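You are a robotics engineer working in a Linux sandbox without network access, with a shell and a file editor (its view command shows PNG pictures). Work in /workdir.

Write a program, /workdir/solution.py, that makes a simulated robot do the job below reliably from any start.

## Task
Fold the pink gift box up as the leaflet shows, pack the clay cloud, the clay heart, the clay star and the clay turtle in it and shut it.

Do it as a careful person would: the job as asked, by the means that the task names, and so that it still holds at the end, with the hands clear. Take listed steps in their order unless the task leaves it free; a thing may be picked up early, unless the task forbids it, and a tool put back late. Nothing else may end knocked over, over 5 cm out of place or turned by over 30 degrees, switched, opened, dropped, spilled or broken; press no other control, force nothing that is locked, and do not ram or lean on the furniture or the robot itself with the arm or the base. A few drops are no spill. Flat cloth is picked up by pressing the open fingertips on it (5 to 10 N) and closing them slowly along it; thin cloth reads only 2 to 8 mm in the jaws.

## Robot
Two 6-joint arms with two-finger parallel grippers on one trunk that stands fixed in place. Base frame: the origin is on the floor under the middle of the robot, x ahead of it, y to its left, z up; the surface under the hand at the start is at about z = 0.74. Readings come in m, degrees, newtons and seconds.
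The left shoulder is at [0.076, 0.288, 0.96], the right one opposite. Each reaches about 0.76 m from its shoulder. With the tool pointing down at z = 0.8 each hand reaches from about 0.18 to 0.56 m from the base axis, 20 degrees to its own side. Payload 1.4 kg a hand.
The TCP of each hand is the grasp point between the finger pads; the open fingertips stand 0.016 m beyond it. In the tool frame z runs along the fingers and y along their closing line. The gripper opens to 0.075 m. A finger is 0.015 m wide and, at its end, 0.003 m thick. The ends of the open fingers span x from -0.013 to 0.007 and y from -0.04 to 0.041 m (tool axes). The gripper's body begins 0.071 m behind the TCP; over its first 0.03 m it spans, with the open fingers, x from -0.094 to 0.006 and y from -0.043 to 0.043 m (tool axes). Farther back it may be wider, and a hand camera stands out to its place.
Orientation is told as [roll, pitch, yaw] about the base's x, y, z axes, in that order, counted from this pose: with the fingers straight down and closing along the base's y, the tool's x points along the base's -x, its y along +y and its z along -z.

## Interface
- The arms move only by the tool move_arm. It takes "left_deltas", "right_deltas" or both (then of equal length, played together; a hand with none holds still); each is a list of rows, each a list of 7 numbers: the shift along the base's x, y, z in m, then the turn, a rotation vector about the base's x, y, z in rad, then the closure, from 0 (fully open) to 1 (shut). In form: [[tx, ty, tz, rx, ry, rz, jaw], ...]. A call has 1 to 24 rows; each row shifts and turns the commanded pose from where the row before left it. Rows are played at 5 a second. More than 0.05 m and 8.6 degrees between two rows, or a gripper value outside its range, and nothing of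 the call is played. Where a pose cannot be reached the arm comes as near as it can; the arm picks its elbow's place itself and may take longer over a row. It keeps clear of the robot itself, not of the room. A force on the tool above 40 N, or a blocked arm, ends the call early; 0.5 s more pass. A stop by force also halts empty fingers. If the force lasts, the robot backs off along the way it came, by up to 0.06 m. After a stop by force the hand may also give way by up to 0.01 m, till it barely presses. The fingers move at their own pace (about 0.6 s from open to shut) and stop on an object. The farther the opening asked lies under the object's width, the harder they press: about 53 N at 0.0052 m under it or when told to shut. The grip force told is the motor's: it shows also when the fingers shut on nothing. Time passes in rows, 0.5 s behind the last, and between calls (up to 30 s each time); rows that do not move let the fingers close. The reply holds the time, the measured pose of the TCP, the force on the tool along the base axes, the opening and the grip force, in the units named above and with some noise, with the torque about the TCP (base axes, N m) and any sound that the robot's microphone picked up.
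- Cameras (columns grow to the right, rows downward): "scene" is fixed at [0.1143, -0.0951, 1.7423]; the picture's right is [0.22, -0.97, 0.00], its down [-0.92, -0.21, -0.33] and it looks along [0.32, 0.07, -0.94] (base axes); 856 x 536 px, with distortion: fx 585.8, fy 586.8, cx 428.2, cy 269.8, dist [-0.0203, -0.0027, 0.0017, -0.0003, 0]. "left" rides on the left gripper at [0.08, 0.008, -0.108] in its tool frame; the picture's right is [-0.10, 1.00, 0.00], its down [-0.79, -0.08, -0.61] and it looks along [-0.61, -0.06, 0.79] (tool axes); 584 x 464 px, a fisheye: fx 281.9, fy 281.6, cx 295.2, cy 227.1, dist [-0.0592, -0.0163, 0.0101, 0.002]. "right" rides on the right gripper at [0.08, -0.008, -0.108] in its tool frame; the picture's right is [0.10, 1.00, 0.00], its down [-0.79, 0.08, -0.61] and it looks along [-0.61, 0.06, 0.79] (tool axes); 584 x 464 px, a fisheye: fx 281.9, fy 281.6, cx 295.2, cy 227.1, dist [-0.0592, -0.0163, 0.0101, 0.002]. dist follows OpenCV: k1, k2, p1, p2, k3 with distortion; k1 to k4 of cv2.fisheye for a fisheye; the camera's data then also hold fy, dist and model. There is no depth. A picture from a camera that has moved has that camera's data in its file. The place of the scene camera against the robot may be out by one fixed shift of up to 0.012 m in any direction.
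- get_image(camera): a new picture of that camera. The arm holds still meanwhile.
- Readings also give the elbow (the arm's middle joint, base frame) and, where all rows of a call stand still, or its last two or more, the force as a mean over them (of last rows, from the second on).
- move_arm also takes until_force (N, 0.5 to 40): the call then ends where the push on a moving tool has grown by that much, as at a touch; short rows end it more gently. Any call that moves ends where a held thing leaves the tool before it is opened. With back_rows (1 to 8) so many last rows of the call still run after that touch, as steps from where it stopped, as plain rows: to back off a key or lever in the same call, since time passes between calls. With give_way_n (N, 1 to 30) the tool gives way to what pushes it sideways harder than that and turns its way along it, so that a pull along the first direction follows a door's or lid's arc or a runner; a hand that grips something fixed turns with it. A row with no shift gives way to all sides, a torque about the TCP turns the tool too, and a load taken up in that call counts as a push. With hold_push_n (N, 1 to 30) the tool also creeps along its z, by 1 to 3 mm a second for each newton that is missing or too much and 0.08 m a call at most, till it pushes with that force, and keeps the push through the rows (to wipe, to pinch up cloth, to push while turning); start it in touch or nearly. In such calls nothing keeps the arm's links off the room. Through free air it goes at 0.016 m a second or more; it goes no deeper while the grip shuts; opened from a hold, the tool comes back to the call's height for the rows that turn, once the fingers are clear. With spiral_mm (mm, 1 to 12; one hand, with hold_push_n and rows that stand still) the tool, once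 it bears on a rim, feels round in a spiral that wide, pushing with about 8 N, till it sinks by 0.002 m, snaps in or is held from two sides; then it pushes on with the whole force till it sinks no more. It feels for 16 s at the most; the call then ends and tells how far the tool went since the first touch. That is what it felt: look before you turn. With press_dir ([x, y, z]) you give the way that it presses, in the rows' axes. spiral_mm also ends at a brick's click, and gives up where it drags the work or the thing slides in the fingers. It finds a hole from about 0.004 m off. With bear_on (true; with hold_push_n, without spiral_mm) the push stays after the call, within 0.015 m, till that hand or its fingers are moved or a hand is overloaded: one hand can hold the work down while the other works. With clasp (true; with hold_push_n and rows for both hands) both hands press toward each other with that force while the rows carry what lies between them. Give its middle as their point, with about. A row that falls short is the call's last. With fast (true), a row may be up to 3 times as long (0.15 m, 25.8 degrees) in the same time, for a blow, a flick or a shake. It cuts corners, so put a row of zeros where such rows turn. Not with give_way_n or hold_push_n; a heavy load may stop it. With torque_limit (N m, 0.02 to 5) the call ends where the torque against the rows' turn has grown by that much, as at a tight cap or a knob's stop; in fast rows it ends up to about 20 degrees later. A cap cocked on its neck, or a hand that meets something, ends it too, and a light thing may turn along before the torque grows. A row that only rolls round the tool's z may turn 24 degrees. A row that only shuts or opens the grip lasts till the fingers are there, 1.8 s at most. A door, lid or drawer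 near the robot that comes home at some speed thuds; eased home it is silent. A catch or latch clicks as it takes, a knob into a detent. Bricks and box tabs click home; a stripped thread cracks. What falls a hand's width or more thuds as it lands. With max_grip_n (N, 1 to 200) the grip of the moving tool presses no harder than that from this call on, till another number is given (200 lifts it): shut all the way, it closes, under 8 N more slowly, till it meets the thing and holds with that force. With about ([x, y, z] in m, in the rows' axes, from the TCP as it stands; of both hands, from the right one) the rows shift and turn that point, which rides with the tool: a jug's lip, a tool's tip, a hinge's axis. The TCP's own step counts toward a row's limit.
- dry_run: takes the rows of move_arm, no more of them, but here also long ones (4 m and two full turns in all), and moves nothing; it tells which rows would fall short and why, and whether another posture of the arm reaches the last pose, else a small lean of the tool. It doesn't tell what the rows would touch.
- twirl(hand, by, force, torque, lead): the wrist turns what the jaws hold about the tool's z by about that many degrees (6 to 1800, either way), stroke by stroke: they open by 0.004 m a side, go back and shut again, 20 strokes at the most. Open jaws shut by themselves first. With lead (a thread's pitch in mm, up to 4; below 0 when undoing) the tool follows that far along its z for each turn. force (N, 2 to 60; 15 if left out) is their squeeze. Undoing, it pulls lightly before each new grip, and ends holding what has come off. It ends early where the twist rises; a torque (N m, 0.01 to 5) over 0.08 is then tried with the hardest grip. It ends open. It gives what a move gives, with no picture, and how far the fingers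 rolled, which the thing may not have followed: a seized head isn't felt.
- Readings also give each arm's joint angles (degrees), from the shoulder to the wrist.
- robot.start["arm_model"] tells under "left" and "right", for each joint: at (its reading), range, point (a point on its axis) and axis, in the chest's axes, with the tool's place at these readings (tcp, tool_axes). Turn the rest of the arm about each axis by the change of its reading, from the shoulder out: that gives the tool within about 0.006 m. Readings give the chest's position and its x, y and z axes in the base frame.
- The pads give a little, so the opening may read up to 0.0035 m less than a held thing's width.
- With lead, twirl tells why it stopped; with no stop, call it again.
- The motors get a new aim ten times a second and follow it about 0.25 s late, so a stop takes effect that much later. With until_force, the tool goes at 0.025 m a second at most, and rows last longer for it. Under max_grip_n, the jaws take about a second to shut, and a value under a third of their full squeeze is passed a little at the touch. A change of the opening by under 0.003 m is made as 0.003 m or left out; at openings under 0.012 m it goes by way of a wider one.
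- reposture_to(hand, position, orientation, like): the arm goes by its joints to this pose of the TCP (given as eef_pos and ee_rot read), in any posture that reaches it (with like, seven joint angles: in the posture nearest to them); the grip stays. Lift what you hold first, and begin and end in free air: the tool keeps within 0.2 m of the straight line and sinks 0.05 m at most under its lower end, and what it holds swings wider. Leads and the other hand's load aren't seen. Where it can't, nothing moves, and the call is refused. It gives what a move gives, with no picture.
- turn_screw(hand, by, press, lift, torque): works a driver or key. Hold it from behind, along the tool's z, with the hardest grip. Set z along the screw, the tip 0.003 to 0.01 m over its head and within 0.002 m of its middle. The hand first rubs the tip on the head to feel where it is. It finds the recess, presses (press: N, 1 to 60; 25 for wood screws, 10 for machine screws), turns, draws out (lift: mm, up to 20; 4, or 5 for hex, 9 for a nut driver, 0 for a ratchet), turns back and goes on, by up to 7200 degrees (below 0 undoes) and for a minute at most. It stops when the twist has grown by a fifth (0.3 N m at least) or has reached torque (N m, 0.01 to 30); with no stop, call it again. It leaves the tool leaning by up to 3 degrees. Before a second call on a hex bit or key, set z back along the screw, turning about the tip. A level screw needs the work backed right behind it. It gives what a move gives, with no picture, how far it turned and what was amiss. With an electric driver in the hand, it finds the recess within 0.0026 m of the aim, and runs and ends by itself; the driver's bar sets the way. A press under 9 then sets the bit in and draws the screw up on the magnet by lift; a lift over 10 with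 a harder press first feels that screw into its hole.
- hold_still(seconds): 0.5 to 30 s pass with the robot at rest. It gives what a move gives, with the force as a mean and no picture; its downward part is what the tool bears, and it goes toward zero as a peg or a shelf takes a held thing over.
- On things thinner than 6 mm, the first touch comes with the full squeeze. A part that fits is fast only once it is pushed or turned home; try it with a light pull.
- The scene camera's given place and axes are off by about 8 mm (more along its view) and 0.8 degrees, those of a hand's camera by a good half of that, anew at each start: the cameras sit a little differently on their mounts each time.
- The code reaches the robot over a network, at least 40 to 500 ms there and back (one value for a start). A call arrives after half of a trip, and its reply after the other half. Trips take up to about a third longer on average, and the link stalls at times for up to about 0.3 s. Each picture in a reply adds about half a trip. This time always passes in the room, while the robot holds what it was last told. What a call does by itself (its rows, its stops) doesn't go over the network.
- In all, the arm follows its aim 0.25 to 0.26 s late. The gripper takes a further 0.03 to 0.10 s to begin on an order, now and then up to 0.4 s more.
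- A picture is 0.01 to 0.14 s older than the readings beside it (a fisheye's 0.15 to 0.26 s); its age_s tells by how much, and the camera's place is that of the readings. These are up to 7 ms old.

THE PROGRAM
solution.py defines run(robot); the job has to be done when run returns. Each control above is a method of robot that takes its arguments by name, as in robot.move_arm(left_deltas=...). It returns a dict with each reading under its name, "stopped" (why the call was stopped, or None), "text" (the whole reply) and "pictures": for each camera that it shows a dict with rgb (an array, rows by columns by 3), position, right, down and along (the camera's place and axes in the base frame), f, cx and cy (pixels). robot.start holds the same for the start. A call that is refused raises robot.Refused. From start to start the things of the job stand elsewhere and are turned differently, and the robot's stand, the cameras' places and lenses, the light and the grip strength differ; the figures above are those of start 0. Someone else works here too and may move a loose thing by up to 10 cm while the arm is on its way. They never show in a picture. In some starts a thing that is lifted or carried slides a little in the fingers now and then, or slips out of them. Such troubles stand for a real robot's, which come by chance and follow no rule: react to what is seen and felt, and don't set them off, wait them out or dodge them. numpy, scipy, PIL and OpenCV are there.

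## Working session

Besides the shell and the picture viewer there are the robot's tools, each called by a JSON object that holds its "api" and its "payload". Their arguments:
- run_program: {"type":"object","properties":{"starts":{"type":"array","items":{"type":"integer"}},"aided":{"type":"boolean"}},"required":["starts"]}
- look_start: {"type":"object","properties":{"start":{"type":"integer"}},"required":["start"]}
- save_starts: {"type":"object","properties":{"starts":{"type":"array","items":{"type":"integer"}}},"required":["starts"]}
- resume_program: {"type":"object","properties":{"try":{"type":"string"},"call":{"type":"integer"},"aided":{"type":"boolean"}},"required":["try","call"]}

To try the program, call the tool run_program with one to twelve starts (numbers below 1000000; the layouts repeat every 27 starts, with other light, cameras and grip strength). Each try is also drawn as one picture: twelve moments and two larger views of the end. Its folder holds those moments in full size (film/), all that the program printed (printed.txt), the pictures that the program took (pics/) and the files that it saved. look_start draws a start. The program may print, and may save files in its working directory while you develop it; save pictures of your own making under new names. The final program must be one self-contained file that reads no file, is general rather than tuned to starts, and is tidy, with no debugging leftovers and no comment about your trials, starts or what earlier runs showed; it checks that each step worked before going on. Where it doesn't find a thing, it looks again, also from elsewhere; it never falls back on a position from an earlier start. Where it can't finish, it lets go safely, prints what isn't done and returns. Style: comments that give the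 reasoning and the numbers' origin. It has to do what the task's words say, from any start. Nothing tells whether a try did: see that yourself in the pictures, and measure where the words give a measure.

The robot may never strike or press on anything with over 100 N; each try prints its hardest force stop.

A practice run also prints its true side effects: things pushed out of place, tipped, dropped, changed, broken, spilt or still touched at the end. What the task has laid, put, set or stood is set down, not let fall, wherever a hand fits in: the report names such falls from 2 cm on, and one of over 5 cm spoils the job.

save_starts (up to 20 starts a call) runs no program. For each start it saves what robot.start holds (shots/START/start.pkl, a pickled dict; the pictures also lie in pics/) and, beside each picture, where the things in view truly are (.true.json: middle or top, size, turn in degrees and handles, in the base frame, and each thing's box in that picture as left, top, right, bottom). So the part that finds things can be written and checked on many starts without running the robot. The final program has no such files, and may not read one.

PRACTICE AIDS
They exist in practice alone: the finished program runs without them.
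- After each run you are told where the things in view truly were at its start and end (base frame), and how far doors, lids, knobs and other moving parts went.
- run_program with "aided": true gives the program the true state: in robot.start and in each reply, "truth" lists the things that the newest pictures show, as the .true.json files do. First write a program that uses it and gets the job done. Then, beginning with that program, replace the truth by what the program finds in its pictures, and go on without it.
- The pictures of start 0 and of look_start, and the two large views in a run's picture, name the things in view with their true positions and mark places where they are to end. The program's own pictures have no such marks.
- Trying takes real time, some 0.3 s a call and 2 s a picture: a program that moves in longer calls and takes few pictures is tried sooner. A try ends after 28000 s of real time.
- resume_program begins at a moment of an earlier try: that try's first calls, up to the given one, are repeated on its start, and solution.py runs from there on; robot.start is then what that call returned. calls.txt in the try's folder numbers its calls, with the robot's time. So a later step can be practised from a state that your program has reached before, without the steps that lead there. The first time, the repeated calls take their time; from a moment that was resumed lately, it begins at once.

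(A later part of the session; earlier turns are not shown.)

```bash
cd /workdir; cat dev/x_lab.py dev/x_ops.py
```

```text
import pickle, builtins, os, traceback
from scipy.optimize import least_squares
def print(*a):
    builtins.print(*a,file=open('log.txt','a'))
np.set_printoptions(suppress=True,linewidth=200)
def flatfit(view,C,iters=(40,40,30,30,25,15,8,5,4,4)):
    # C: camera pose in box frame
    rgb=cv2.GaussianBlur(view.rgb.astype('float32'),(0,0),0.7)
    far=np.array([not any(p.holds(q+0.005*n) for p in PANELS.values()) for q,n in zip(EDGE_POINT,EDGE_NORMAL)])
    X=np.column_stack([EDGE_POINT,np.full(len(EDGE_POINT),CARD)]); N=np.column_stack([EDGE_NORMAL,np.zeros(len(X))])
    for w in iters:
        Ci=inverse(C); px=view.project(apply(Ci,X)); T=np.cross(UP,N)
        t=unit(view.project(apply(Ci,X+1e-4*T))-px); n=np.column_stack([t[:,1],-t[:,0]]); o=((view.project(apply(Ci,X+1e-4*N))-px)*n).sum(1); n*=np.sign(o)[:,None]
        s=np.arange(-w-3,w+3.1,0.5); g=(px[:,None]+s[None,:,None]*n[:,None]).astype('float32')
        c=cv2.remap(rgb,g[...,0],g[...,1],cv2.INTER_LINEAR)
        P=c[...,0]-1.1*c[...,1]; d=P[:,:-4]-P[:,4:]; d=d[:,4:-4]
        ok=(c[:,12:,1]>0.9*c[:,:-12,1])&(c[:,:-12,0]>1.3*c[:,:-12,1])&(c[:,12:,0]<1.25*c[:,12:,1])
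        k=np.argmax(d*ok,1); i=np.arange(len(k)); k=np.clip(k,1,d.shape[1]-2)
        a,b,e=d[i,k-1],d[i,k],d[i,k+1]; off=s[k+6]+0.5*np.clip(0.5*(a-e)/(a-2*b+e-1e-6),-1,1)
        good=far&ok[i,k]&(b>8)
        J=np.zeros((len(X),6))
        for j in range(6):
            dd=np.zeros(6); dd[j]=1e-5; C2=pose(turn(dd[3:])@C[:3,:3],C[:3,3]+dd[:3])
            J[:,j]=((view.project(apply(inverse(C2),X))-px)*n).sum(1)/1e-5
        x=np.zeros(6)
        for _ in range(8):
            r=off-J@x; W=good/(1+(r/(w/6))**2)**2
            x=np.linalg.solve(J.T@(W[:,None]*J)+np.diag([1e3]*3+[30]*3),J.T@(W*off))
        C=pose(turn(x[3:])@C[:3,:3],C[:3,3]+x[:3])
    return C,np.where(good,r/np.abs(o)*0.1,np.nan),np.median(np.abs(r[good]))

TRUE={'front wall':'front','wall top':'rim','inner wall':'inner','back wall':'back','lid flap':'flap','left lid wing':'left wing','right lid wing':'right wing'}
class Counted:
    def __init__(s,robot,n=0): s.r=robot; s.n=n; s.start=robot.start; s.Refused=robot.Refused; s.last=None
    def __getattr__(s,k):
        def f(**kw):
            s.n+=1; r=getattr(s.r,k)(**kw)
            if k not in('get_image','dry_run'):
                s.last=r
                ex={a:b for a,b in r.items() if not a.startswith(('left_','right_','chest','left joints','right joints')) and a not in('text','clock','truth','pictures') and b}
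                if ex: print('   !!',s.n,ex)
            return r
        return f
def tool(tip,yaw=0,lean=0,roll=0,at=(0,0)):
    R=about('z',yaw)@about('y',-lean)@about('x',roll)@TOOL_DOWN
    return pose(R,np.array(tip)-R@(TIP+[at[0],at[1],0]))
class Lab(Rig):
    def __init__(s,robot,run=None,name=None):
        s.log=[]
        if run is None:
            Rig.__init__(s,Counted(robot)); s.card=None; s.figs={}; s.truth(robot.start['truth'])
        else:
            d=pickle.load(open('/workdir/runs/%s/%s.pkl'%(run,name),'rb'))
            st=pickle.load(open('/workdir/shots/%s/start.pkl'%run.split('start')[1],'rb'))
            s.robot=Counted(robot,d['n']); s.left,s.right=s.arms=Arm('left',st),Arm('right',st)
            for a in s.arms:
                a.__dict__.update(d[a.name]); a.command=a.reading; a.trim=np.zeros(6)
                if not a.force.any(): a.restart()
            s.card=Card(*d['card']); s.figs=d['figs']
    def mark(s,name):
        d={a.name:{k:v for k,v in a.__dict__.items() if k!='chain'} for a in s.arms}
        d.update(n=s.robot.n,card=(s.card.frame,s.card.angles),figs=s.figs); pickle.dump(d,open(name+'.pkl','wb')); print('MARK',name,s.robot.n)
    def truth(s,T):
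        ch={}
        for t in T:
            n=t['name']
            if n=='pink gift box':
                F=pose(about('z',t['yaw']+90),[t['centre'][0],t['centre'][1],0.74]); ch['box']=(t['centre'],t['yaw']+90,t['tilt'])
                if not s.card or t['tilt']<2: s.card=Card(F,s.card.angles if s.card else None)
            elif n.startswith('clay'): s.figs[n[5:]]=(np.array(t['centre']),t['yaw'])
        for t in T:
            if 'now' in t:
                n=TRUE.get(t['name'][14:],t['name'][14:])
                if abs(s.card.angles[n]-t['now'])>0.6: ch[n]=t['now']
                s.card.angles[n]=t['now']
        return ch
    def pic(s,*cams,tag=''):
        ch={}
        for c in cams:
            r=s.robot.get_image(camera=c); p=r['pictures'][c]; ch.update(s.truth(r['truth']))
            s.log.append(dict(cam=c,pic=p,truth=r['truth'],card=(s.card.frame,dict(s.card.angles)),tag=tag,n=s.robot.n,arms={a.name:(a.joints,a.offsets,a.mount,a.opening) for a in s.arms}))
        print('  pic',tag,s.robot.n,ch)
        return View(p)
    def save(s): pickle.dump(s.log,open('log.pkl','wb'))
    def room(s,arm,**kw): return Room(arm,s.other(arm),s.card,[p for p,_ in s.figs.values()],**kw)
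    def A(s,T,F=(0,0,0),at=(0,0)): return Aim(s.card.frame@T,s.card.frame[:3,:3]@np.array(F,float),TIP+[at[0],at[1],0])
    def to(s,arm,T,opening=None,settle=True,base=False):
        T=T if base else s.card.frame@T
        if opening is not None: arm.wanted_opening=opening
        s.travel(arm,T,s.room(arm))
        if settle: s.settle(arm)
    def say(s,tag,*arms):
        for a in arms or s.arms:
            B=inverse(s.card.frame); g=gap(a.aim.tool,a.tool)
            d=s.room(a).distances(a.joints+a.offsets)
            print(tag,s.robot.n,a.name[0],'tip',(apply(B@a.tool,TIP)*1000).round(1),'off',((apply(B@a.tool,TIP)-apply(B@a.aim.tool,TIP))*1000).round(1),np.degrees(B[:3,:3]@g[3:]).round(1),'F',s.robot.last[a.name+'_contact_force'],'op',round(a.opening*1000,1),'spare',round(a.spare(a.aim.tool)),{k:round(v*1000) for k,v in d.items() if v<0.02 and k!='table'})
    def park(s,arm): s.to(arm,tool([0.3,0.3*arm.side,0.93],0,0,-20*arm.side),settle=False,base=True)
    def calibrate(s):
        for arm in (s.right,s.left):
            s.park(s.other(arm)); ch=arm.chain; S=[]; sg=-arm.side; M0=arm.mount
            for (u,v,z,yaw,lean,roll) in [(0,-.05,.15,0,0,0),(0,-.1,.09,80,25,0),(0.02,-.1,.07,0,0,40),(0.1,-0.02,.08,20,15,0),(-0.03,-0.04,.08,45,0,0)]:
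                s.to(arm,tool([u,v*sg,z],yaw*sg,lean,roll*sg),settle=False); v=s.pic(arm.name); B=s.card.frame
                S.append((ch.solve(v.frame@inverse(M0))[0],B@flatfit(v,inverse(B)@v.frame)[0]))
            def mount(x):
                M=pose(turn(x[9:12]))@M0; M[:3,3]=M0[:3,3]+x[6:9]; return M
            def f(x):
                r=np.array([gap(ch.forward(q+x[:6])[0],C@inverse(mount(x))) for q,C in S])
                return np.r_[(r/[.001,.001,.001,.004,.004,.004]).ravel(),x/np.r_[[.02]*3,[.05]*3,[.003]*3,[.006]*3]]
            x=least_squares(f,np.zeros(12),loss='soft_l1').x; arm.offsets=x[:6]; arm.mount=mount(x); print(arm.name,'dq',np.degrees(x[:6]).round(2).tolist(),(x[6:9]*1000).round(1))
def lab(run=None,name=None):
    def deco(f):
        def g(robot):
            L=Lab(robot,run,name)
            try: f(L)
            except Exception: print(traceback.format_exc()[-900:]); L.pic('scene','left','right',tag='fail')
            L.save()
        return g
    return deco


def D(a): a=np.radians(a); return np.array([np.cos(a),0,np.sin(a)])
def Nn(a): return D(a+90)
class Crease:
    """x outward, y along, z up; w: base direction in which the slanted side should face"""
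    def __init__(s,card,name,w,along=0):
        p=PANELS[name]; s.F=card.frames()[p.parent]@pose(np.column_stack([p.outward,np.cross(UP,p.outward),UP]),p.crease)
        s.w=np.sign(s.F[:3,1]@np.array(w,float)); s.along=along*s.w
    def aim(s,place,t,lean=0,finger=0,force=(0,0,0),x=0.0,op=None):
        # finger: offset of the working point along the normal of direction t
        L=np.radians(lean); w=np.array([0,s.w,0.])
        z=-D(t)*np.cos(L)+w*np.sin(L); X=-w*np.cos(L)-D(t)*np.sin(L); R=np.column_stack([X,np.cross(z,X),z])
        pt=TIP+[x,finger*(R[:,1]@Nn(t)),0]
        return Aim(s.F@pose(R,np.array(place)+[0,s.along,0]-R@pt),s.F[:3,:3]@np.array(force,float),pt,op)
def hold(L,arm,u=0,v=0.045,roll=30,N=22,yaw=0,lean=0):
    T=lambda z: tool([u,v*arm.side,z],yaw,lean,-roll*arm.side)
    L.to(arm,T(0.02),opening=0); L.move({arm:[L.A(T(0.005)),L.A(T(0.005),(0,0,-N))]},step=0.006); return T
def unhold(L,arm):
    a=arm.aim; L.move({arm:[Aim(a.tool),Aim(pose(None,[0,0,.02])@a.tool)]})
def edge_lift(L,arm,name,R=0.0515,N=8,top=50,op=0.05,w=None,along=0,P=2,t0=80,follow=0.3,out=0.008,watch=False,counter=.3,lean=0):
    C=Crease(L.card,name,L.card.frame[:3,0] if w is None else w,along); o=L.other(arm); h=o.aim
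    F=lambda r,z,f=(0,0,0): C.aim((r,0,z-CARD/2),t0,lean,-op/2,f,x=.006*(lean>0))
    L.to(arm,F(R+out,0.012).tool,opening=op,base=True)
    L.move({arm:[F(R+out,0.003),F(R+out,0,(0,0,-5))]},step=0.005); L.say('seat',arm)
    L.move({arm:[F(R,0,(-6,0,-4)),F(R,0,(-N,0,-2.5))],o:Aim(h.tool,h.force+C.F[:3,0]*N*counter)},step=0.005); L.say('in',arm)
    arc=lambda a,N: C.aim(R*D(a)-Nn(a)*0.001,t0+a*follow,lean,-op/2,-N*D(a)+P*min(1,a/20)*Nn(a),x=.006*(lean>0))
    if watch:
        for a in range(10,top+1,10): L.move({arm:[arc(a-5,N),arc(a,N)]}); L.say('arc %d'%a,arm); L.pic(arm.name)
    else: L.move({arm:[arc(a,N) for a in range(0,top+1,5)]}); L.say('arc',arm); L.pic(arm.name,tag='arc')
    L.move({arm:[arc(top,0),F(R+.008,R*np.sin(np.radians(top))+.004)],o:h}); L.card.angles[name]=top*.4; L.pic(arm.name,tag='lifted')
def under(L,arm,lean=38,op=0.02,deep=0.043,z=0.002):
    name=arm.name+' side'; C=Crease(L.card,name,L.card.frame[:3,0])
    U=lambda p,t,f=(0,0,0): C.aim(p,t,lean,-op/2,f,x=0.006)
    L.to(arm,U((0.066,0,0.012),40).tool,opening=op,base=True)
    L.move({arm:[U((0.06,0,z),40),U((deep,0,z),40,(-1,0,0))]},step=0.005); L.say('under',arm)
def fold_side(L,arm,top=145,lean=38,op=0.02):
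    name=arm.name+' side'; C=Crease(L.card,name,L.card.frame[:3,0]); a0=10
    U=lambda p,t,f=(0,0,0): C.aim(p,t,lean,-op/2,f,x=0.006)
    L.move({arm:[U(r*D(a)-Nn(a)*CARD/2,max(40,a),a/18*Nn(a)) for a,r in ((a0+5,.039),(25,.036),(35,.03),(45,.024),(55,.022)) if a>L.card.angles[name]]},step=0.008); L.say('arc',arm); L.pic(arm.name,tag='arc')
    P=lambda a,dn=0: C.aim(0.022*D(a),a,lean,0,(0,0,-dn),x=0.006)
    arm.wanted_opening=0; L.move({arm:P(55)},step=0.003,rest=2,max_grip_n=30); L.say('pinch',arm)
    o=L.other(arm); unhold(L,o); L.park(o)
    while arm.spare(P(top).tool)<3: top-=1
    L.move({arm:[P(a,3) for a in np.linspace(60,top,16)]},rest=1); L.say('top %d'%top,arm); L.pic(arm.name,'scene',tag='top')
    L.move({arm:[P(a,1) for a in np.linspace(top,83,10)]}); L.jaws(arm,0.03); L.pic(arm.name,tag='rest')
def grab_side(L,arm,name=None,lean=38,along=0,r=0.022,go=True):
    name=name or arm.name+' side'; a=L.card.angles[name]; C=Crease(L.card,name,L.card.frame[:3,0],along)
    P=lambda r: C.aim(r*D(a),a,lean,0,x=0.006)
    if go: L.to(arm,P(0.065).tool,opening=0.03,base=True)
    L.move({arm:P(r)}); L.settle(arm); L.jaws(arm,0,max_grip_n=40); L.say('grab',arm)
def carry(L,arm,F,step=0.012):
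    L.move({arm:Aim(F@inverse(L.card.frame)@arm.aim.tool)},step=step,rest=1); L.card=Card(F,L.card.angles)
def letgo(L,arm,op=0.03,back=0.04):
    L.move({arm:Aim(arm.aim.tool)}); L.jaws(arm,op); L.move({arm:Aim(arm.aim.tool@pose(None,[0,0,-back]))})
def loaded(arm,aim):
    q=arm.chain.solve(aim.tool)[0]; return q,q+arm.chain.torques(q,apply(aim.tool,aim.point),aim.force)/GAINS
def plan_hold(L,arm,work,spots,N,op=0.03,counter=(0,0,0),cards=None):
    o=L.other(arm); hb=hand_balls(op); room=Room(arm,o,L.card,opening=0,ignore=('floor',)); best=[]
    room.other=np.vstack([o.balls(q,hb) for a in work for q in loaded(o,a)])
    for u,v,*z in spots:
        room.into,room.bounds=(np.concatenate(x) for x in zip(*[(r.into,r.bounds) for r in (Room(arm,o,c,ignore=[n for n in NAMES if abs(c.frames()[n][2,2])>.99]) for c in cards or [L.card])]))
        for tilt,az in [(0,0)]+[(t,z) for t in (12,24,36) for z in range(-120,121,40)]:
            for yaw in range(-150,151,30):
                R=about('z',az)@about('y',-tilt)@about('z',yaw-az)@TOOL_DOWN; T=L.card.frame@pose(R,np.array([u,v,*(z or [0.004])])-R@TIP)
                sp=arm.spare(T)
                if sp<12: continue
                q,ql=loaded(arm,Aim(T,np.array([0,0,-N])+counter)); d=room.distances(q); d2=room.distances(ql)
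                sc=min(1 if z else d['card']/.012,min(d['arm'],d2['arm'])/.03,d['stand']/.02,sp/25,1)-tilt/300+0.05*min(d['card'],.03)/.03+0.05*min(d['arm'],.06)/.06
                best.append((sc,T,(u,v,tilt,az,yaw),{k:round(x*1000) for k,x in d.items()},round(d2['arm']*1000),round(sp),ql))
    best.sort(key=lambda b:-b[0])
    for b in best[:40]:
        t=allowed(L,{o:[loaded(o,a)[1] for a in work],arm:[b[-1]]*len(work)})
        if t is None: break
        print('  no:',b[2],t)
    print('plan_hold',arm.name,round(b[0],2),b[2:-1]); return b[1]
def allowed(L,qs):
    rows={}
    for a,q in qs.items():
        Ts=[a.command]+[a.chain.forward(x-a.offsets)[0] for x in q]; rows[a.name+'_deltas']=[[*map(float,gap(p,r)),float(1-a.wanted_opening/OPEN)] for p,r in zip(Ts,Ts[1:])]
    t=L.robot.dry_run(**rows)['text']
    return None if 'every row' in t and 'short' not in t else t[:160]
def press(L,arm,T,N):
    L.to(arm,pose(None,[0,0,.015])@T,opening=0,base=True); L.move({arm:[Aim(T),Aim(T,(0,0,-N))]},step=0.006)
def ear_pose(L,name,a,dz=0,lean=0,r=0.034,depth=0.022,flip=1):
    p=PANELS[name]; F=L.card.frames()[p.parent]; s=np.sign(p.outline[0,1])
    H=F@hinge(p.crease,p.axis,np.radians(a)); z=np.array([0,-s,0.]); X=-p.outward*flip
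    R=H[:3,:3]@np.column_stack([X,np.cross(z,X),z])@about('y',-lean)
    return Aim(pose(R,apply(H,p.crease+r*p.outward+[0,s*(0.126-depth+dz),0])-R@(TIP+[.006,0,0])))
def fold_ear(L,arm,name,top=160,spots=None):
    o=L.other(arm); now=L.card.angles[name]
    sc,lean,a0,top=max((min(8,min(arm.spare(ear_pose(L,name,a,dz,lean).tool) for a,dz in ((a0,0.04),(a0,0),(90,0),(top,0))))-abs(lean)*.1-(a0-now)*.2+(top-160)*.4,lean,a0,top) for lean in (0,10,20,30) for a0 in now+np.arange(0,31,6) for top in range(130,163,4))
    E=lambda a,dz=0: ear_pose(L,name,a,dz,lean,r=0.034+lean*0.0003); print('ear',sc,lean,a0,top)
    S=lambda dz: Aim(pose(None,E(now,dz).tool[:3,3]-E(a0,dz).tool[:3,3])@E(a0,dz).tool)
    L.park(arm); press(L,o,plan_hold(L,o,[S(0.04)]+[E(a) for a in np.linspace(a0,top,6)],spots,10),10)
    L.to(arm,S(0.04).tool,opening=0.04,base=True); L.move({arm:S(0)}); L.pic(arm.name,tag='ear0')
    arm.wanted_opening=0; L.move({arm:E(a0)},step=0.003,rest=3,max_grip_n=25)
    L.move({arm:[E(a) for a in np.linspace(a0,top,15)]},step=0.02,rest=1); L.say('top %d'%top,arm); L.pic(arm.name,tag='top')
    L.move({arm:[E(a) for a in np.linspace(top,88,8)]},step=0.02); L.jaws(arm,0.025); L.move({arm:E(88,0.04)}); L.card.angles[name]=82; L.pic(arm.name,tag='rest'); unhold(L,o)
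def servo(L,arm,aim,f,free,cap=8,within=.0015,tries=3,step=.008,gain=.7):
    """f: force carried over; free: projector on the directions to correct"""
    for k in range(tries):
        try: L.move({arm:Aim(aim.tool,f,aim.point,aim.opening)},step=step)
        except Trouble as t:
            if 'left the tool' not in str(t): raise
        e=free@(apply(aim.tool,aim.point)-apply(arm.tool,aim.point))
        if np.linalg.norm(e)<within or k==tries-1: break
        q=arm.joints+arm.offsets; J=np.array([arm.chain.torques(q,apply(aim.tool,aim.point),d) for d in np.eye(3)])
        f=f+gain*np.linalg.solve(J/GAINS@J.T,e); f=f*min(1,cap/np.linalg.norm(f))
    return f,e
def front_pose(arm,z=.028,lean=38,v=.03): return tool([-.078,v*arm.side,z],-90*arm.side,lean,at=(.006,0))
def grab_front(L,arm,**k):
    T=front_pose(arm,**k); L.to(arm,T@pose(None,[0,0,-.05]),opening=.03); L.move({arm:L.A(T)}); L.settle(arm); L.jaws(arm,0,max_grip_n=50); L.say('front',arm)
def wing_aim(L,arm,b,a,lean=0,r=.02,u=.235,lam=0,name=None,**k):
    card=L.card.with_angles({'back':b,'lid':lam}); C=Crease(card,name or arm.name+' wing',card.frames()['lid'][:3,0],u)
    return C.aim(r*D(a),a,lean,x=.006 if lean>0 else -.009*(lean<0),**k)
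def check(L,arm,aims,cards=None,ignore=()):
    out={}
    for i,a in enumerate(aims):
        r=Room(arm,L.other(arm),cards[i] if cards else L.card,ignore=ignore,opening=a.opening or 0); d=r.distances(arm.chain.solve(a.tool)[0]); d['spare']=arm.spare(a.tool)/1000
        for k,v in d.items(): out[k]=min(out.get(k,1000),round(v*1000))
    print('check',arm.name,out,allowed(L,{arm:[loaded(arm,a)[1] for a in aims][:24]}))
def grip(card,name,s,r,psi,flip,back=0):
    p=PANELS[name]; F=card.frames()[name]; al=np.array([1.,0,0]) if 'wing' in name else np.array([0,1.,0])
    z=-(p.outward*np.cos(np.radians(psi))+al*np.sin(np.radians(psi)))
    X=flip*(al*np.cos(np.radians(psi))-p.outward*np.sin(np.radians(psi)))
    R=np.column_stack([X,np.cross(z,X),z]); pt=p.crease+r*p.outward+s*al
    return F@pose(R,pt-R@(TIP+[0,0,back]))
def tilt(p): return hinge(np.array([-.083,0,0]),[0,-1,0],np.radians(p))
def station(x,y,d): return pose(about('z',d),[x,y,.74])
HG=tool([-.078,0,.028],90,25,at=(.006,0))
def shift(L,F,down=0):
    L.move({L.left:[Aim(F@HG)]+[Aim(F@HG,(0,0,-down))]*(down>0)},rest=1); L.card=Card(F,L.card.angles)
def wing(L,name,top=156,psi=55,a0=10):
    R=L.right; G=lambda a,back=0: Aim(grip(L.card.with_angles({name:a}),name,.25,.026,psi,1,back))
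    now=L.card.angles[name]
    S=lambda back: Aim(pose(None,apply(G(now,back).tool,TIP)-apply(G(a0,back).tool,TIP))@G(a0,back).tool)
    arc=[G(a) for a in np.linspace(a0,top,16)]; check(L,R,[S(.04)]+arc,ignore=NAMES)
    L.to(R,S(.04).tool,opening=.04,base=True); L.move({R:S(0)}); L.settle(R); L.pic('right',tag='around')
    R.wanted_opening=0; L.move({R:G(a0)},step=.003,rest=3,max_grip_n=50); L.say('pinch',R)
    out=[G(a) for a in np.linspace(top,82,8)]+[G(82,.045)]
    L.move({R:arc[:10]},step=.02); L.say('mid',R); card=L.card; L.card=Card(card.frame,card.angles); L.pic('right','left')
    L.move({R:arc[10:]},step=.02,rest=1); L.say('top',R); L.pic('right','left','scene')
    L.move({R:out[:-1]},step=.02); L.jaws(R,.025); L.move({R:out[-1]}); L.card.angles[name]=82; L.pic('right','left',tag='rest')
def staple_aim(L,name,a,lean,r=.042,depth=.02,op=None,out=0):
    p=PANELS[name]; F=L.card.frames()[p.parent]; s=np.sign(p.outline[0,1]); e=p.outward; m=UP; h=np.array([0,s,0.])
    l=np.radians(lean); X=-e*np.cos(l)-h*np.sin(l); z=-h*np.cos(l)+e*np.sin(l); R=np.column_stack([X,np.cross(z,X),z])
    c=r*D(a)-Nn(a)*(.0014+out); m0=c[2]-(.003+.29*depth)*np.clip((100-a)/20,0,1)
    if op is None: op=.05 if a<110 else min(.05,max(0,m0+np.interp(a,[110,160,175],[.011,.005,0])))
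    pt=TIP+[.006,np.sign(R[:,1]@m)*op/2,-depth]
    return Aim(F@pose(R,p.crease+c[0]*e+m0*m+h*.126-R@pt),(0,0,0),TIP,op)
def staple(L,arm,name,spots,dwell=0):
    o=L.other(arm); now=L.card.angles[name]; A=list(np.linspace(now,178,19))
    lean=next(l for l in range(0,50,5) if min(arm.spare(pose(None,[0,0,dz])@staple_aim(L,name,a,l).tool) for a in A for dz in (0,.04))>6)
    path=[staple_aim(L,name,a,lean) for a in A]; first=staple_aim(L,name,now,lean,out=.012); print('staple lean',lean)
    L.park(arm); press(L,o,plan_hold(L,o,path[::3],spots,12,op=.05),12)
    L.to(arm,pose(None,[0,0,.035])@first.tool,opening=.05,base=True); L.move({arm:first})
    for i in (0,5,10,15): L.move({arm:path[i:i+5]},step=.012); L.say('a=%d'%A[i:i+5][-1],arm); L.pic(arm.name)
    L.jaws(arm,0,max_grip_n=20); L.pic(arm.name,tag='shut')
    if dwell: L.robot.hold_still(seconds=dwell)
    back=[staple_aim(L,name,a,lean) for a in np.linspace(165,75,8)]
    L.move({arm:back+[Aim(pose(None,[0,0,.04])@back[-1].tool)]}); L.card.angles[name]=90; L.pic(arm.name,tag='rest'); unhold(L,o)
```

```bash
cd /workdir; cat dev/twin.py dev/tw.py dev/u1.py dev/u2.py; cat dev/e7.py dev/e9.py dev/e10.py dev/e12.py dev/e14.py
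```

```text
"""My own rough physics model of the cell, for planning and logic tests only."""
import os; os.environ.setdefault('OMP_NUM_THREADS','1')
import pickle, json, mujoco
for _f in ('src/a_base.py','src/b_card.py'): exec(open('/workdir/'+_f).read())
GAINS=np.array([80,80,80,10,10,10.]); LAG=np.radians([0.3,0.55,0.55,0.4,0.42,0.38])
TRUE={'front':'front wall','rim':'wall top','inner':'inner wall','back':'back wall','flap':'lid flap','left wing':'left lid wing','right wing':'right lid wing'}
FIG={'cloud':((.053,.031),(150,185,225)),'heart':((.038,.038),(200,35,45)),'star':((.039,.038),(225,175,30)),'turtle':((.032,.038),(40,120,50))}
LEN={'front':155,'rim':80,'inner':80,'back':155,'lid':146,'flap':134}
def fm(a): return ' '.join('%.6g'%x for x in np.ravel(a))
def quat(R): q=Rotation.from_matrix(R).as_quat(); return fm([q[3],*q[:3]])
def layout(n):
    T={}
    for c in ('scene','left','right'):
        for t in json.load(open(f'/workdir/shots/{n%27}/pics/000_{c}.true.json'))['things']: T[t['name']]=t
    return T
class Refused(Exception): pass
class Twin:
    Refused=Refused
    def __init__(s,n,box=None,angles=None,err=1.0,mu=.4,fmu=1.0,cmu=.35,seed=None,figs=None,stiff=1.0,keep=.6):
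        s.rng=rng=np.random.default_rng(n if seed is None else seed); s.keep=keep
        st=pickle.load(open(f'/workdir/shots/{n%27}/start.pkl','rb')); T=layout(n); s.st=st
        b=T['pink gift box']; box=pose(about('z',b['yaw']+90),[*b['centre'][:2],.74]) if box is None else box
        s.H=('left','right'); s.ch={h:Chain(st['arm_model'][h],np.array(st['chest position'])) for h in s.H}
        s.off={h:rng.normal(size=6)*np.radians([.12,.12,.12,.35,.35,.35])*err for h in s.H}
        s.cmd={h:pose(Rotation.from_euler('xyz',st[h+'_ee_rot'],degrees=True).as_matrix()@TOOL_DOWN,st[h+'_eef_pos']) for h in s.H}
        s.mount={h:inverse(s.cmd[h])@View(st['pictures'][h]).frame for h in s.H}
        s.mount_true={h:s.mount[h]@pose(turn(rng.normal(size=3)*.004*min(err,1.5)),rng.normal(size=3)*.0015*min(err,1.5)) for h in s.H}
        A='';W='';X='';act=''
        for sg in (1,-1):
            A+=f'<mesh name="f{sg}" vertex="{fm([(x,sg*y,z) for z,x0,y1 in ((.016,-.009,.003),(-.06,-.085,.025)) for x in (x0,.006) for y in (0,y1)])}"/>'
        for i,h in enumerate(s.H):
            q=s.ch[h].solve(s.cmd[h])[0]+s.off[h]; tool,pts,axes=s.ch[h].forward(q); piv=[s.ch[h].foot+[0,0,.92],*pts,pts[3]]
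            ct=f'contype="{2<<i}" conaffinity="{1|(4>>i)|8}"'
            for j in range(6):
                g=f'<geom name="{h} link{j}" type="capsule" fromto="{fm(piv[j])} {fm(piv[j+1])}" size=".03" mass="0" {ct} rgba=".9 .9 .9 1"/>' if j in(1,2,3) else ''
                W+=f'<body name="{h}{j}" gravcomp="1"><inertial pos="{fm(piv[j])}" mass="{[.5,1,.8,.4,.3,.2][j]}" diaginertia=".001 .001 .001"/><joint name="{h}{j}" pos="{fm(piv[j])}" axis="{fm(axes[j])}" ref="{q[j]}" damping="{[6,6,6,1,1,.8][j]}" armature="{[.03,.03,.03,.004,.004,.004][j]}" frictionloss="{LAG[j]*GAINS[j]}" solreffriction=".004 1" solimpfriction=".99 .999 .001"/>{g}'
                act+=f'<position joint="{h}{j}" kp="{GAINS[j]}"/>'
            W+=f'<body name="{h}" pos="{fm(tool[:3,3])}" quat="{quat(tool[:3,:3])}" gravcomp="1"><geom name="{h} body" type="box" pos="-.044 0 -.086" size=".05 .043 .015" mass=".3" {ct}/><geom name="{h} motor" type="cylinder" pos="-.044 0 -.14" size=".03 .04" mass="0" {ct}/><geom name="{h} cam" type="sphere" pos=".085 0 -.112" size=".018" mass="0" group="3" {ct}/><geom name="{h} stalk" type="capsule" fromto="0 0 -.115 .06 0 -.122" size=".007" mass="0" group="3" {ct}/>'
            for sg in (1,-1): W+=f'<body name="{h}f{sg}" gravcomp="1"><joint name="{h}f{sg}" type="slide" axis="0 {sg} 0" range="0 .0378" damping="60" armature=".5"/><geom name="{h} finger{sg}" type="mesh" mesh="f{sg}" mass=".05" priority="2" friction="{fmu} .004 .001" condim="4" {ct}/></body>'
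            W+='</body>'*7; act+=f'<motor joint="{h}f1"/>'; X+=f'<joint joint1="{h}f1" joint2="{h}f-1" solref=".004 1" solimp=".999 .9999 .001"/>'
        def panel(name):
            nonlocal A
            p=PANELS[name]; o=p.outline[[0,1,-2,-1]] if name=='inner' else p.outline
            A+=f'<mesh name="{name}" vertex="{fm([(*v,z) for v in o for z in (0,CARD)])}"/>'; area=cv2.contourArea(o.astype('float32'))
            ct='contype="1" conaffinity="15" rgba=".8 .45 .5 1"'; lo,hi=o.min(0),o.max(0)
            g=f'<geom name="{name}" type="box" pos="{fm([*(lo+hi)/2,CARD/2])}" size="{fm([*(hi-lo)/2,CARD/2])}"' if abs(area-np.prod(hi-lo))<1e-6 else f'<geom name="{name}" type="mesh" mesh="{name}"'
            g+=f' mass="{area*.33}" friction="{cmu}" {ct}/>'
            if name=='inner': g+=''.join(f'<geom name="tab{k}" type="box" pos="-.1885 {k*.0415} .0014" size=".0012 .016 .0014" mass="0" friction="{cmu}" {ct}/>' for k in (1,-1))
            j=f'<joint name="{name}" pos="{fm(p.crease)}" axis="{fm(p.axis)}" damping="{.004 if "ear" not in name else .0015}" armature="1e-4" range="-1.6 3.08" frictionloss=".002"/>' if p.parent else '<joint name="box" type="free" armature="2e-5"/>'
            at='' if p.parent else f'pos="{fm(box[:3,3])}" quat="{quat(box[:3,:3])}"'
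            return f'<body name="{name}" {at}>{j}{g}'+''.join(panel(k) for k in NAMES if PANELS[k].parent==name)+'</body>'
        W+=panel('floor')
        for k,((a,b_),c) in FIG.items():
            t=T['clay '+k]; at=figs[k] if figs else (*t['centre'][:2],t['yaw'])
            A+=f'<mesh name="{k}" vertex="{fm([(a/2*np.cos(u)*f,b_/2*np.sin(u)*f,z) for u in np.arange(10)*np.pi/5 for z,f in ((-.009,.92),(0,1),(.009,.75))])}"/>'
            W+=f'<body name="{k}" pos="{at[0]} {at[1]} .7492" quat="{quat(about("z",at[2]))}"><joint type="free" armature="1e-6" damping="1e-5"/><geom name="{k}" type="mesh" mesh="{k}" mass=".02" friction=".6" contype="8" conaffinity="15" rgba="{fm(np.array(c)/255)} 1"/></body>'
        ex=''.join(f'<exclude body1="{a}" body2="{b}"/>' for a,b in [('front','inner')]+[('floor',f'{k} {e} ear') for k in ('left','right') for e in ()])
        s.m=m=mujoco.MjModel.from_xml_string(f'<mujoco><compiler angle="radian" boundmass="1e-5" boundinertia="1e-9"/><option timestep=".002" integrator="implicitfast" cone="elliptic" impratio="20" noslip_iterations="2" iterations="30" tolerance="1e-7"><flag multiccd="enable"/></option><default><geom solref=".005 1" solimp=".98 .995 .001" rgba=".2 .2 .2 1"/></default><asset>{A}</asset><worldbody><geom name="table" type="plane" pos="0 0 .74" size="2 2 .1" friction="{mu}" priority="1" contype="1" conaffinity="15" rgba=".85 .8 .7 1"/><geom name="stand" type="box" pos="0 0 .91" size=".17 .24 .01" contype="1" conaffinity="15"/>{W}</worldbody><contact>{ex}</contact><equality>{X}</equality><actuator>{act}</actuator></mujoco>')
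        s.d=d=mujoco.MjData(m)
        s.qa={h:np.array([m.joint(f'{h}{j}').qposadr[0] for j in range(6)]) for h in s.H}; s.fa={h:m.joint(h+'f1').qposadr[0] for h in s.H}
        for h in s.H: d.qpos[s.fa[h]]=d.qpos[m.joint(h+'f-1').qposadr[0]]=.0375
        s.jid=np.array([m.joint(k).id for k in FOLDS]); s.ja=m.jnt_qposadr[s.jid]
        s.M=np.array([.27*stiff*LEN.get(k,158 if 'side' in k else 140 if 'wing' in k else 52)/158 for k in FOLDS])
        s.p=np.zeros(len(FOLDS)); s.deep=s.p.copy(); s.latched=False; s.heard=[]
        for k,a in (angles or {}).items():
            i=FOLDS.index(k); a,rest=a if isinstance(a,tuple) else (a,a); d.qpos[s.ja[i]]=np.radians(a); s.p[i]=rest; s.deep[i]=(rest+8)/.6*(rest>0)
        s.target={h:d.qpos[s.qa[h]].copy() for h in s.H}; s.filt={h:s.target[h].copy() for h in s.H}
        s.jaw={h:.075 for h in s.H}; s.jf=dict(s.jaw); s.grip={h:53. for h in s.H}; s.hits={}; s.film=[]; s.calls=0; s.peak=0
        s.run(.3); s.start=s.reply()|{'arm_model':st['arm_model'],'chest position':st['chest position'],'pictures':st['pictures'],'truth':s.truth()}; s.render=False
    def angles(s): return dict(zip(FOLDS,np.degrees(s.d.qpos[s.ja]).round(1).tolist()))
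    def frame(s,name='floor'): b=s.d.body(name); return pose(b.xmat.reshape(3,3),b.xpos)
    def run(s,t):
        m,d=s.m,s.d
        for _ in range(int(round(t/.01))):
            for i,h in enumerate(s.H):
                s.filt[h]+=(s.target[h]-s.filt[h])*.1; d.ctrl[7*i:7*i+6]=s.filt[h]
                s.jf[h]+=np.clip(s.jaw[h]-(.005 if s.jaw[h]<1e-4 else 0)-s.jf[h],-.0012,.0012)
                d.ctrl[7*i+6]=2*np.clip((s.jf[h]-2*d.qpos[s.fa[h]])*6000,-s.grip[h],53)
            q=np.degrees(d.qpos[s.ja]); s.deep=np.maximum(s.deep,abs(q)); w=np.maximum(14,8+(1-s.keep)*s.deep); s.p=np.clip(s.p,q-w,q+w); k=s.M/np.radians(w); p=s.p.copy()
            if not s.latched and q[0]>84 and abs(q[1]+q[2]-180)<7 and q[1]>80:
                s.latched=True; s.heard.append('click, click'); 
                for g in ('tab1','tab-1'): m.geom(g).contype=m.geom(g).conaffinity=0
            if s.latched: p[:3]=90.5,89,91; k[:3]=8,2,2
            m.qpos_spring[s.ja]=np.radians(p); m.jnt_stiffness[s.jid]=k; mujoco.mj_step(m,d,5)
    def contacts(s,least=.3,table=False):
        out={}; f=np.zeros(6)
        for i in range(s.d.ncon):
            mujoco.mj_contactForce(s.m,s.d,i,f); k=tuple(s.m.geom(g).name for g in s.d.contact[i].geom)
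            out[k]=out.get(k,0)+f[0]
        return {'|'.join(k):round(v,1) for k,v in out.items() if v>least and (table or 'table' not in k or 'finger' in k[1])}
    def joints(s,h): return s.d.qpos[s.qa[h]]-s.off[h]
    def reading(s,h): return s.ch[h].forward(s.joints(h))[0]
    def force(s,h):
        q=s.d.qpos[s.qa[h]]; tcp=s.ch[h].forward(q)[0][:3,3]; J=np.array([s.ch[h].torques(q,tcp,e) for e in np.eye(3)]); ax=s.ch[h].forward(q)[2]
        return -np.linalg.lstsq(np.vstack([J,ax.T]).T,GAINS*(s.filt[h]-q),rcond=1e-3)[0][:3]
    def reply(s,stopped=None):
        r={'stopped':stopped,'clock':s.d.time,'text':'','pictures':{}}
        if s.heard: r['heard']=', '.join(s.heard); s.heard=[]
        for h in s.H:
            T=s.reading(h); r.update({h+'_eef_pos':T[:3,3].round(4),h+'_ee_rot':Rotation.from_matrix(T[:3,:3]@TOOL_DOWN).as_euler('xyz',degrees=True).round(1),h+'_opening':round(2*s.d.qpos[s.fa[h]],4),h+'_contact_force':s.force(h).round(1).tolist(),h+'_gripper_force':abs(s.d.ctrl[7*s.H.index(h)+6]/2)})
        return r
    def move_arm(s,max_grip_n=None,**k):
        rows={h:np.array(k.pop(h+'_deltas')) for h in s.H if h+'_deltas' in k}; assert not k,k; s.calls+=1; why=None
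        for h,r in rows.items():
            assert 1<=len(r)<=24 and np.linalg.norm(r[:,:3],axis=1).max()<=.05 and np.linalg.norm(r[:,3:6],axis=1).max()<=.1501 and 0<=r[:,6].min() and r[:,6].max()<=1
            if max_grip_n: s.grip[h]=min(53,max_grip_n)
        s.run(.2)
        for i in range(len(next(iter(rows.values())))):
            for half in (0,1):
                for h,r in rows.items():
                    T=s.cmd[h]; s.cmd[h]=pose(turn(r[i,3:6]/2)@T[:3,:3],T[:3,3]+r[i,:3]/2); q,sp=s.ch[h].solve(s.cmd[h]); s.jaw[h]=.075*(1-r[i,6])
                    if sp<-3.5 and (np.minimum(q-s.ch[h].low,s.ch[h].high-q).min()<-.01): why=f'row {i}: {h} out of reach'
                    s.target[h]=np.clip(q,s.ch[h].low,s.ch[h].high)+s.off[h]
                s.run(.1)
            for c,v in s.contacts(.5).items():
                if any(w in c for w in ('link','body','motor','cam','stalk','stand')) or c.count('finger')==2 and 'left f' in c and 'right f' in c or 'finger' not in c and any(f in c for f in FIG) and 'floor' not in c: s.hits.setdefault(c,(s.calls,v))
            for h in rows:
                F=np.linalg.norm(s.force(h)); s.peak=max(s.peak,F)
                if F>42: why=f'stopped in row {i} ({h} hand): force'
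            if why:
                for h in rows: s.cmd[h]=s.reading(h); s.target[h]=s.d.qpos[s.qa[h]].copy()
                break
        s.run(.5); s.film.append((s.calls,s.d.qpos.copy())); return s.reply(why)
    def hold_still(s,seconds): s.calls+=1; s.run(min(seconds,1)); s.d.time+=max(0,seconds-1); return s.reply()
    def dry_run(s,**k): s.calls+=1; return {'text':'every row'}
    def truth(s):
        F=s.frame(); out=[{'name':'pink gift box','centre':apply(F,[0,0,.0014]).round(3).tolist(),'yaw':round(np.degrees(np.arctan2(F[1,0],F[0,0]))-90),'tilt':round(np.degrees(np.arccos(min(1,F[2,2]))))}]
        out+=[{'name':'pink gift box '+TRUE.get(k,k),'now':a} for k,a in s.angles().items()]
        for k in FIG: F=s.frame(k); out.append({'name':'clay '+k,'centre':F[:3,3].round(3).tolist(),'yaw':round(np.degrees(np.arctan2(F[1,0],F[0,0])))})
        return out
    def get_image(s,camera):
        s.calls+=1; s.d.time+=.6; p=dict(s.st['pictures'][camera])
        if camera!='scene':
            F=s.reading(camera)@s.mount[camera]; p.update(position=F[:3,3],right=F[:3,0],down=F[:3,1],along=F[:3,2])
        if s.render: p['rgb']=s.render(s,camera,p)
        return {'pictures':{camera:p},'truth':s.truth()}
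    def shot(s,az,el,at=None,size=.5,px=300,qpos=None):
        """orthographic sketch; az = direction looked along, in degrees from +x"""
        m=s.m; d=mujoco.MjData(m); d.qpos[:]=s.d.qpos if qpos is None else qpos; mujoco.mj_kinematics(m,d); mujoco.mj_comPos(m,d)
        at=d.body('floor').xpos+[0,0,.07]+d.body('floor').xmat.reshape(3,3)[:,0]*.04 if at is None else np.array(at)
        R=about('z',az)@about('y',el); eye=at-R[:,0]*1.5; g=(np.arange(px)/px-.5)*size/1.5
        v=unit(R[:,0]-g[None,:,None]*R[:,1]-g[:,None,None]*R[:,2]).reshape(-1,3); ids=np.zeros(len(v),'int32'); dist=np.zeros(len(v)); nr=np.zeros(3*len(v))
        m.geom('stand').group=5; mujoco.mj_multiRay(m,d,eye,v.ravel(),np.array([1,1,1,1,1,0],'uint8'),True,-1,ids,dist,nr,len(v),5); m.geom('stand').group=0
        nr=nr.reshape(-1,3); c=m.geom_rgba[ids,:3]*(.6+.4*np.abs(nr@unit([.3,.5,.8])))[:,None]; c[m.geom_rgba[ids,0]==np.float32(.2)]+=.2; c[ids<0]=1
        im=(c.reshape(px,px,3)[...,::-1]*255).clip(0,255).astype('uint8'); I=ids.reshape(px,px); im[:-1][I[1:]!=I[:-1]]=0; im[:,:-1][I[:,1:]!=I[:,:-1]]=0
        return im
    def sheet(s,path,calls=None,views=((60,30),),cols=5,**k):
        fr=[f for f in s.film if calls is None or f[0] in calls] or [(0,None)]
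        if len(fr)*len(views)>20: fr=[fr[i] for i in np.linspace(0,len(fr)-1,20//len(views)).round().astype(int)]
        ims=[]
        for c,q in fr:
            for az,el in views:
                im=s.shot(az,el,qpos=q,**k); cv2.putText(im,str(c),(3,14),0,.5,(255,0,0),1); ims.append(im)
        ims+=[0*ims[0]]*(-len(ims)%cols); cv2.imwrite(path,np.vstack([np.hstack(ims[i:i+cols]) for i in range(0,len(ims),cols)]))
exec(open('/workdir/dev/twin.py').read())
import builtins
for _f in ('src/c_arm.py','dev/x_lab.py','dev/x_ops.py'): exec(open('/workdir/'+_f).read())
print=builtins.print
exec(open('/workdir/dev/tw.py').read())
t0=time.time(); W=Twin(19,box=station(.40,0,0)); L=Lab(W); R,Lf=L.right,L.left
L.park(R); C=Crease(L.card,'left side',[1,0,0])
hold(L,R,N=22); 
edge_lift(L,Lf,'left side',N=13,top=50); print(W.contacts())
under(L,Lf); fold_side(L,Lf)
print(W.d.time,time.time()-t0,W.hits,W.angles()); W.sheet('pics/w.jpg')
exec(open('/workdir/dev/tw.py').read())
import sys
TRAY={'left side':(89,80),'right side':(89,80),'front':(90,50),'rim':(89,50),'inner':(91,50),'left front ear':(90,82),'right front ear':(90,82),'left back ear':88,'right back ear':88}
FAR={'cloud':(.3,.4,0),'heart':(.4,.4,0),'star':(.7,-.4,0),'turtle':(.8,-.4,0)}
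HG=tool([-.078,-.02,.028],90,42,at=(.006,0))
def tray(F,seed=0,**ang):
    W=Twin(19,box=F,angles=TRAY|{k.replace('_',' '):v for k,v in ang.items()},figs=FAR,fmu=.65,seed=seed); L=Lab(W); L.say=lambda *a:None; return W,L
def take(L):
    Lf=L.left; L.to(Lf,HG@pose(None,[0,0,-.045]),opening=.035); L.move({Lf:L.A(HG)}); L.settle(Lf); L.jaws(Lf,0,max_grip_n=60); L.move({Lf:L.A(HG,(0,0,-4))})
def st(W,tag,*k): a=W.angles(); F=W.frame(); print('%-8s'%tag,W.calls,{n:a[n] for n in ('back','lid')+k},(F[:3,3]*1000).round(),np.degrees(rotvec(F[:3,:3]@W.F0[:3,:3].T)).round(1),{n:float(v) for n,v in W.contacts().items() if 'right f' in n or 'wing' in n or 'flap' in n})
def crease(L,W,name,s,psi,flip,taus,top,r=.026):
    R=L.right; G=lambda a,t,back=0: Aim(grip(L.card.with_angles({name:a,'back':t,'lid':0}),name,s,r,psi,flip,back))
    now=L.card.angles['back']+L.card.angles['lid']; a0=8
    L.to(R,G(a0,now,.045).tool,opening=.05,base=True); L.move({R:G(a0,now)}); L.settle(R)
    R.wanted_opening=0; L.move({R:G(a0,now)},rest=3,max_grip_n=50); st(W,'pinch',name)
    A=np.linspace(a0,top,14); T=np.interp(A,np.linspace(a0,top,len(taus)),taus); path=[G(a,t) for a,t in zip(A,T)]
    L.move({R:path},step=.02,rest=1); st(W,'top',name)
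    L.move({R:path[:5:-1]},step=.025); L.jaws(R,.04); L.move({R:G(A[6],T[6],.05)}); L.pic('right'); st(W,'rest',name)
def staple(L,W,name,s,psi,flip,tau,r=.032):
    R=L.right
    def S(o,n,op,t=tau,f=0,back=0):
        c=L.card.with_angles({name:0,'back':t,'lid':0}); F=c.frames()[name]; T=grip(c,name,s,o,psi,flip,back)
        return Aim(pose(None,F[:3,2]*(n-op/2)-T[:3,0]*(.006 if flip*psi>20 else 0))@T,-f*F[:3,:3]@PANELS[name].outward,TIP,op)
    now=L.card.angles['back']+L.card.angles['lid']; a=L.card.angles[name]; o0=.043*np.cos(np.radians(a))+.02
    L.to(R,S(o0,.045,.075,now,back=.04).tool,opening=.075,base=True); L.move({R:[S(o0,.045,.075,now),S(o0,r,.045)]}); st(W,'ready',name)
    for a in (100,120,140):
        c=r*D(a); L.move({R:S(c[0],c[2],c[2]+.008,f=(a-75)/14)},step=.008); st(W,'a%d'%a,name)
    L.move({R:S(-.028,.002,0.,f=2)},step=.008,rest=3,max_grip_n=30); st(W,'shut',name)
    L.move({R:[S(-.026,.03,.045),S(.025,.03,.05),S(.025,.03,.05,now),S(.025,.04,.075,now,back=.04)]}); L.pic('right'); st(W,'rest',name)
if __name__=='__main__':
    F=station(.49,-.07,-150); W,L=tray(F,int(sys.argv[1]),back=47); W.F0=F; take(L)
    try:
      for n in ('left wing','right wing'):
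        crease(L,W,n,.245,72,1,[62,62],148); staple(L,W,n,.245,72,1,66)
    except Trouble as t: print(t,W.contacts())
    print(W.hits,W.d.time); W.sheet('pics/w.jpg',views=((20,25),),size=.45)
@lab('021_start19','fe')
def run(L):
    R,Lf=L.right,L.left
    for arm in (Lf,R):
        fold_ear(L,arm,arm.name+' back ear',165,[(-0.17,-0.04*arm.side),(-0.03,-0.03*arm.side)])
    L.mark('ears')
    L.park(R); C=Crease(L.card,'front',L.card.frame[:3,1],-0.012)
    work=[C.aim(0.1*D(a),80,22,-0.025,-8*D(a)) for a in (0,30,55)]
    press(L,Lf,plan_hold(L,Lf,work,[(0.02,0.01),(0.04,0.01),(0.03,0.03)],24,0.05),24); L.say('hold',Lf)
    for k in range(3):
        edge_lift(L,R,'front',R=0.106,N=8,top=60,w=L.card.frame[:3,1],P=2.5,watch=True,lean=22,follow=0,along=-0.012)
        if L.card.angles['front']>10: break
    L.pic('left','scene'); L.mark('frontlift')
@lab('027_start19','frontlift')
def run(L):
    R,Lf=L.right,L.left
    C=Crease(L.card,'front',L.card.frame[:3,1],-0.03); w=C.F[:3,1]; free=np.eye(3)-np.outer(w,w)
    def S(x,z,t,op=50): return C.aim((x/1000,0,z/1000),t,15,op/2000,x=.006,op=op/1000)
    L.to(R,S(102,40,80).tool,opening=.05,base=True); f=np.zeros(3)
    def go(x,z,t,op=50,**k):
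        nonlocal f
        f,e=servo(L,R,S(x,z,t,op),f,free,**k); print('go',round(x),round(z),round(t),round(op),'f',(C.F[:3,:3].T@f).round(1),'e',(C.F[:3,:3].T@e*1000).round(1)); L.pic('right',tag='curl')
    for x,z in ((60,42),(30,45),(15,45),(8,45)): go(x,z,80)
    L.mark('frontup')
    go(6,64,78); b=82
    for th in range(30,181,15):
        b=np.interp(th,[90,165],[82,88]); a=b+th
        p=51*D(b)+7*D(min(a,b+90))+27*D(a)-Nn(a)*1.4+[3*max(0,1-th/90),0,0]
        t=np.interp(th,[30,90,130,180],[78,68,72,90]); wall=1.4+p[2]*np.cos(np.radians(b))
        op=min(50,(wall-p[0])/np.sin(np.radians(t))+np.interp(th,[60,105],[20,0]))
        go(p[0],p[2],t,op)
    L.jaws(R,0,max_grip_n=30); L.say('squeezed',R); L.pic('right','left'); L.mark('squeezed')
    L.move({R:Aim(R.aim.tool)}); L.jaws(R,.03); L.move({R:Aim(pose(None,[0,0,.06])@R.aim.tool)}); L.pic('right','left','scene'); L.mark('front')
@lab('030_start19','front')
def run(L):
    R,Lf=L.right,L.left
    unhold(L,Lf); L.park(Lf)
    L.to(R,tool([-.076,0,.07],0,0),opening=0)
    L.move({R:L.A(tool([-.076,0,.056]))})
    for N in (4,8,14,22,30):
        L.move({R:L.A(tool([-.076,0,.055]),(0,0,-N))},rest=2); L.say('press %d'%N,R); L.pic('right')
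    print(L.robot.last['text'])
    unhold(L,R); L.to(R,tool([0,0,.1],0,0),opening=.075); L.pic('right'); L.to(R,tool([-.06,0,.1],90,10)); L.pic('right'); L.mark('front')
HG=tool([-.078,0,.028],90,25,at=(.006,0))
def shift(L,F,down=0):
    L.move({L.left:[Aim(F@HG)]+[Aim(F@HG,(0,0,-down))]*(down>0)},rest=1); L.card=Card(F,L.card.angles)
def wing(L,name,top=156,psi=55,a0=10):
    R=L.right; G=lambda a,back=0: Aim(grip(L.card.with_angles({name:a}),name,.25,.026,psi,1,back))
    now=L.card.angles[name]
    S=lambda back: Aim(pose(None,apply(G(now,back).tool,TIP)-apply(G(a0,back).tool,TIP))@G(a0,back).tool)
    arc=[G(a) for a in np.linspace(a0,top,16)]; check(L,R,[S(.04)]+arc,ignore=NAMES)
    L.to(R,S(.04).tool,opening=.04,base=True); L.move({R:S(0)}); L.settle(R); L.pic('right',tag='around')
    R.wanted_opening=0; L.move({R:G(a0)},step=.003,rest=3,max_grip_n=50); L.say('pinch',R)
    out=[G(a) for a in np.linspace(top,82,8)]+[G(82,.045)]
    L.move({R:arc[:10]},step=.02); L.say('mid',R); card=L.card; L.card=Card(card.frame,card.angles); L.pic('right','left')
    L.move({R:arc[10:]},step=.02,rest=1); L.say('top',R); L.pic('right','left','scene')
    L.move({R:out[:-1]},step=.02); L.jaws(R,.025); L.move({R:out[-1]}); L.card.angles[name]=82; L.pic('right','left',tag='rest')
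@lab('032_start19','clicked')
def run(L):
    R,Lf=L.right,L.left
    grab_front(L,R); carry(L,R,station(.43,.04,-30)); letgo(L,R,back=.05); L.pic('right'); L.park(R)
    L.to(Lf,HG@pose(None,[0,0,-.045]),opening=.03); L.move({Lf:L.A(HG)}); L.settle(Lf); L.jaws(Lf,0,max_grip_n=60); L.say('hold',Lf)
    F=station(.46,0,-85); shift(L,L.card.frame@tilt(13)); shift(L,F@tilt(13)); L.pic('scene','left'); L.card=Card(F@tilt(13),L.card.angles)
    C=Crease(Card(F),'back',[1,0,0]); op=.05
    P=lambda a,r=.215,dn=0,f=0: C.aim(r*D(a)-Nn(a)*dn,min(a+25,75),35,-op/2,f*Nn(a),x=.006)
    L.to(R,P(19,.265,.015).tool,opening=op,base=True); L.move({R:[P(19,dn=.015),P(21)]}); L.pic('right')
    shift(L,F,3); L.say('flat'); L.pic('right','left')
    arc=[P(a,f=1.2) for a in np.linspace(25,94,12)]; check(L,R,arc,ignore=NAMES)
    for i in (0,4,8): L.move({R:arc[i:i+4]}); L.say('up',R); L.pic('right','left')
    L.pic('scene'); L.move({R:[P(a) for a in np.linspace(94,42,8)]+[P(42,.27)]}); L.card.angles['back']=50; L.pic('right','left'); L.park(R); L.mark('raised')
    shift(L,station(.44,.08,-128),3); L.pic('left','scene'); wing(L,'left wing'); L.mark('lw')
    L.park(R); shift(L,station(.49,-.07,-120)@tilt(4),1); L.pic('left','scene'); wing(L,'right wing',a0=22); L.mark('rw')
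@lab('021_start19','fe')
def run(L):
    R,Lf=L.right,L.left
    L.park(Lf); L.pic('scene'); grab_side(L,R); carry(L,R,station(.445,0,0)); letgo(L,R); L.pic('right')
    for arm,dw in ((Lf,0),(R,25)):
        staple(L,arm,arm.name+' back ear',[(-0.03,-0.03*arm.side),(-0.02,-0.04*arm.side)],dw)
    L.pic('left','right','scene'); L.mark('ears')
```

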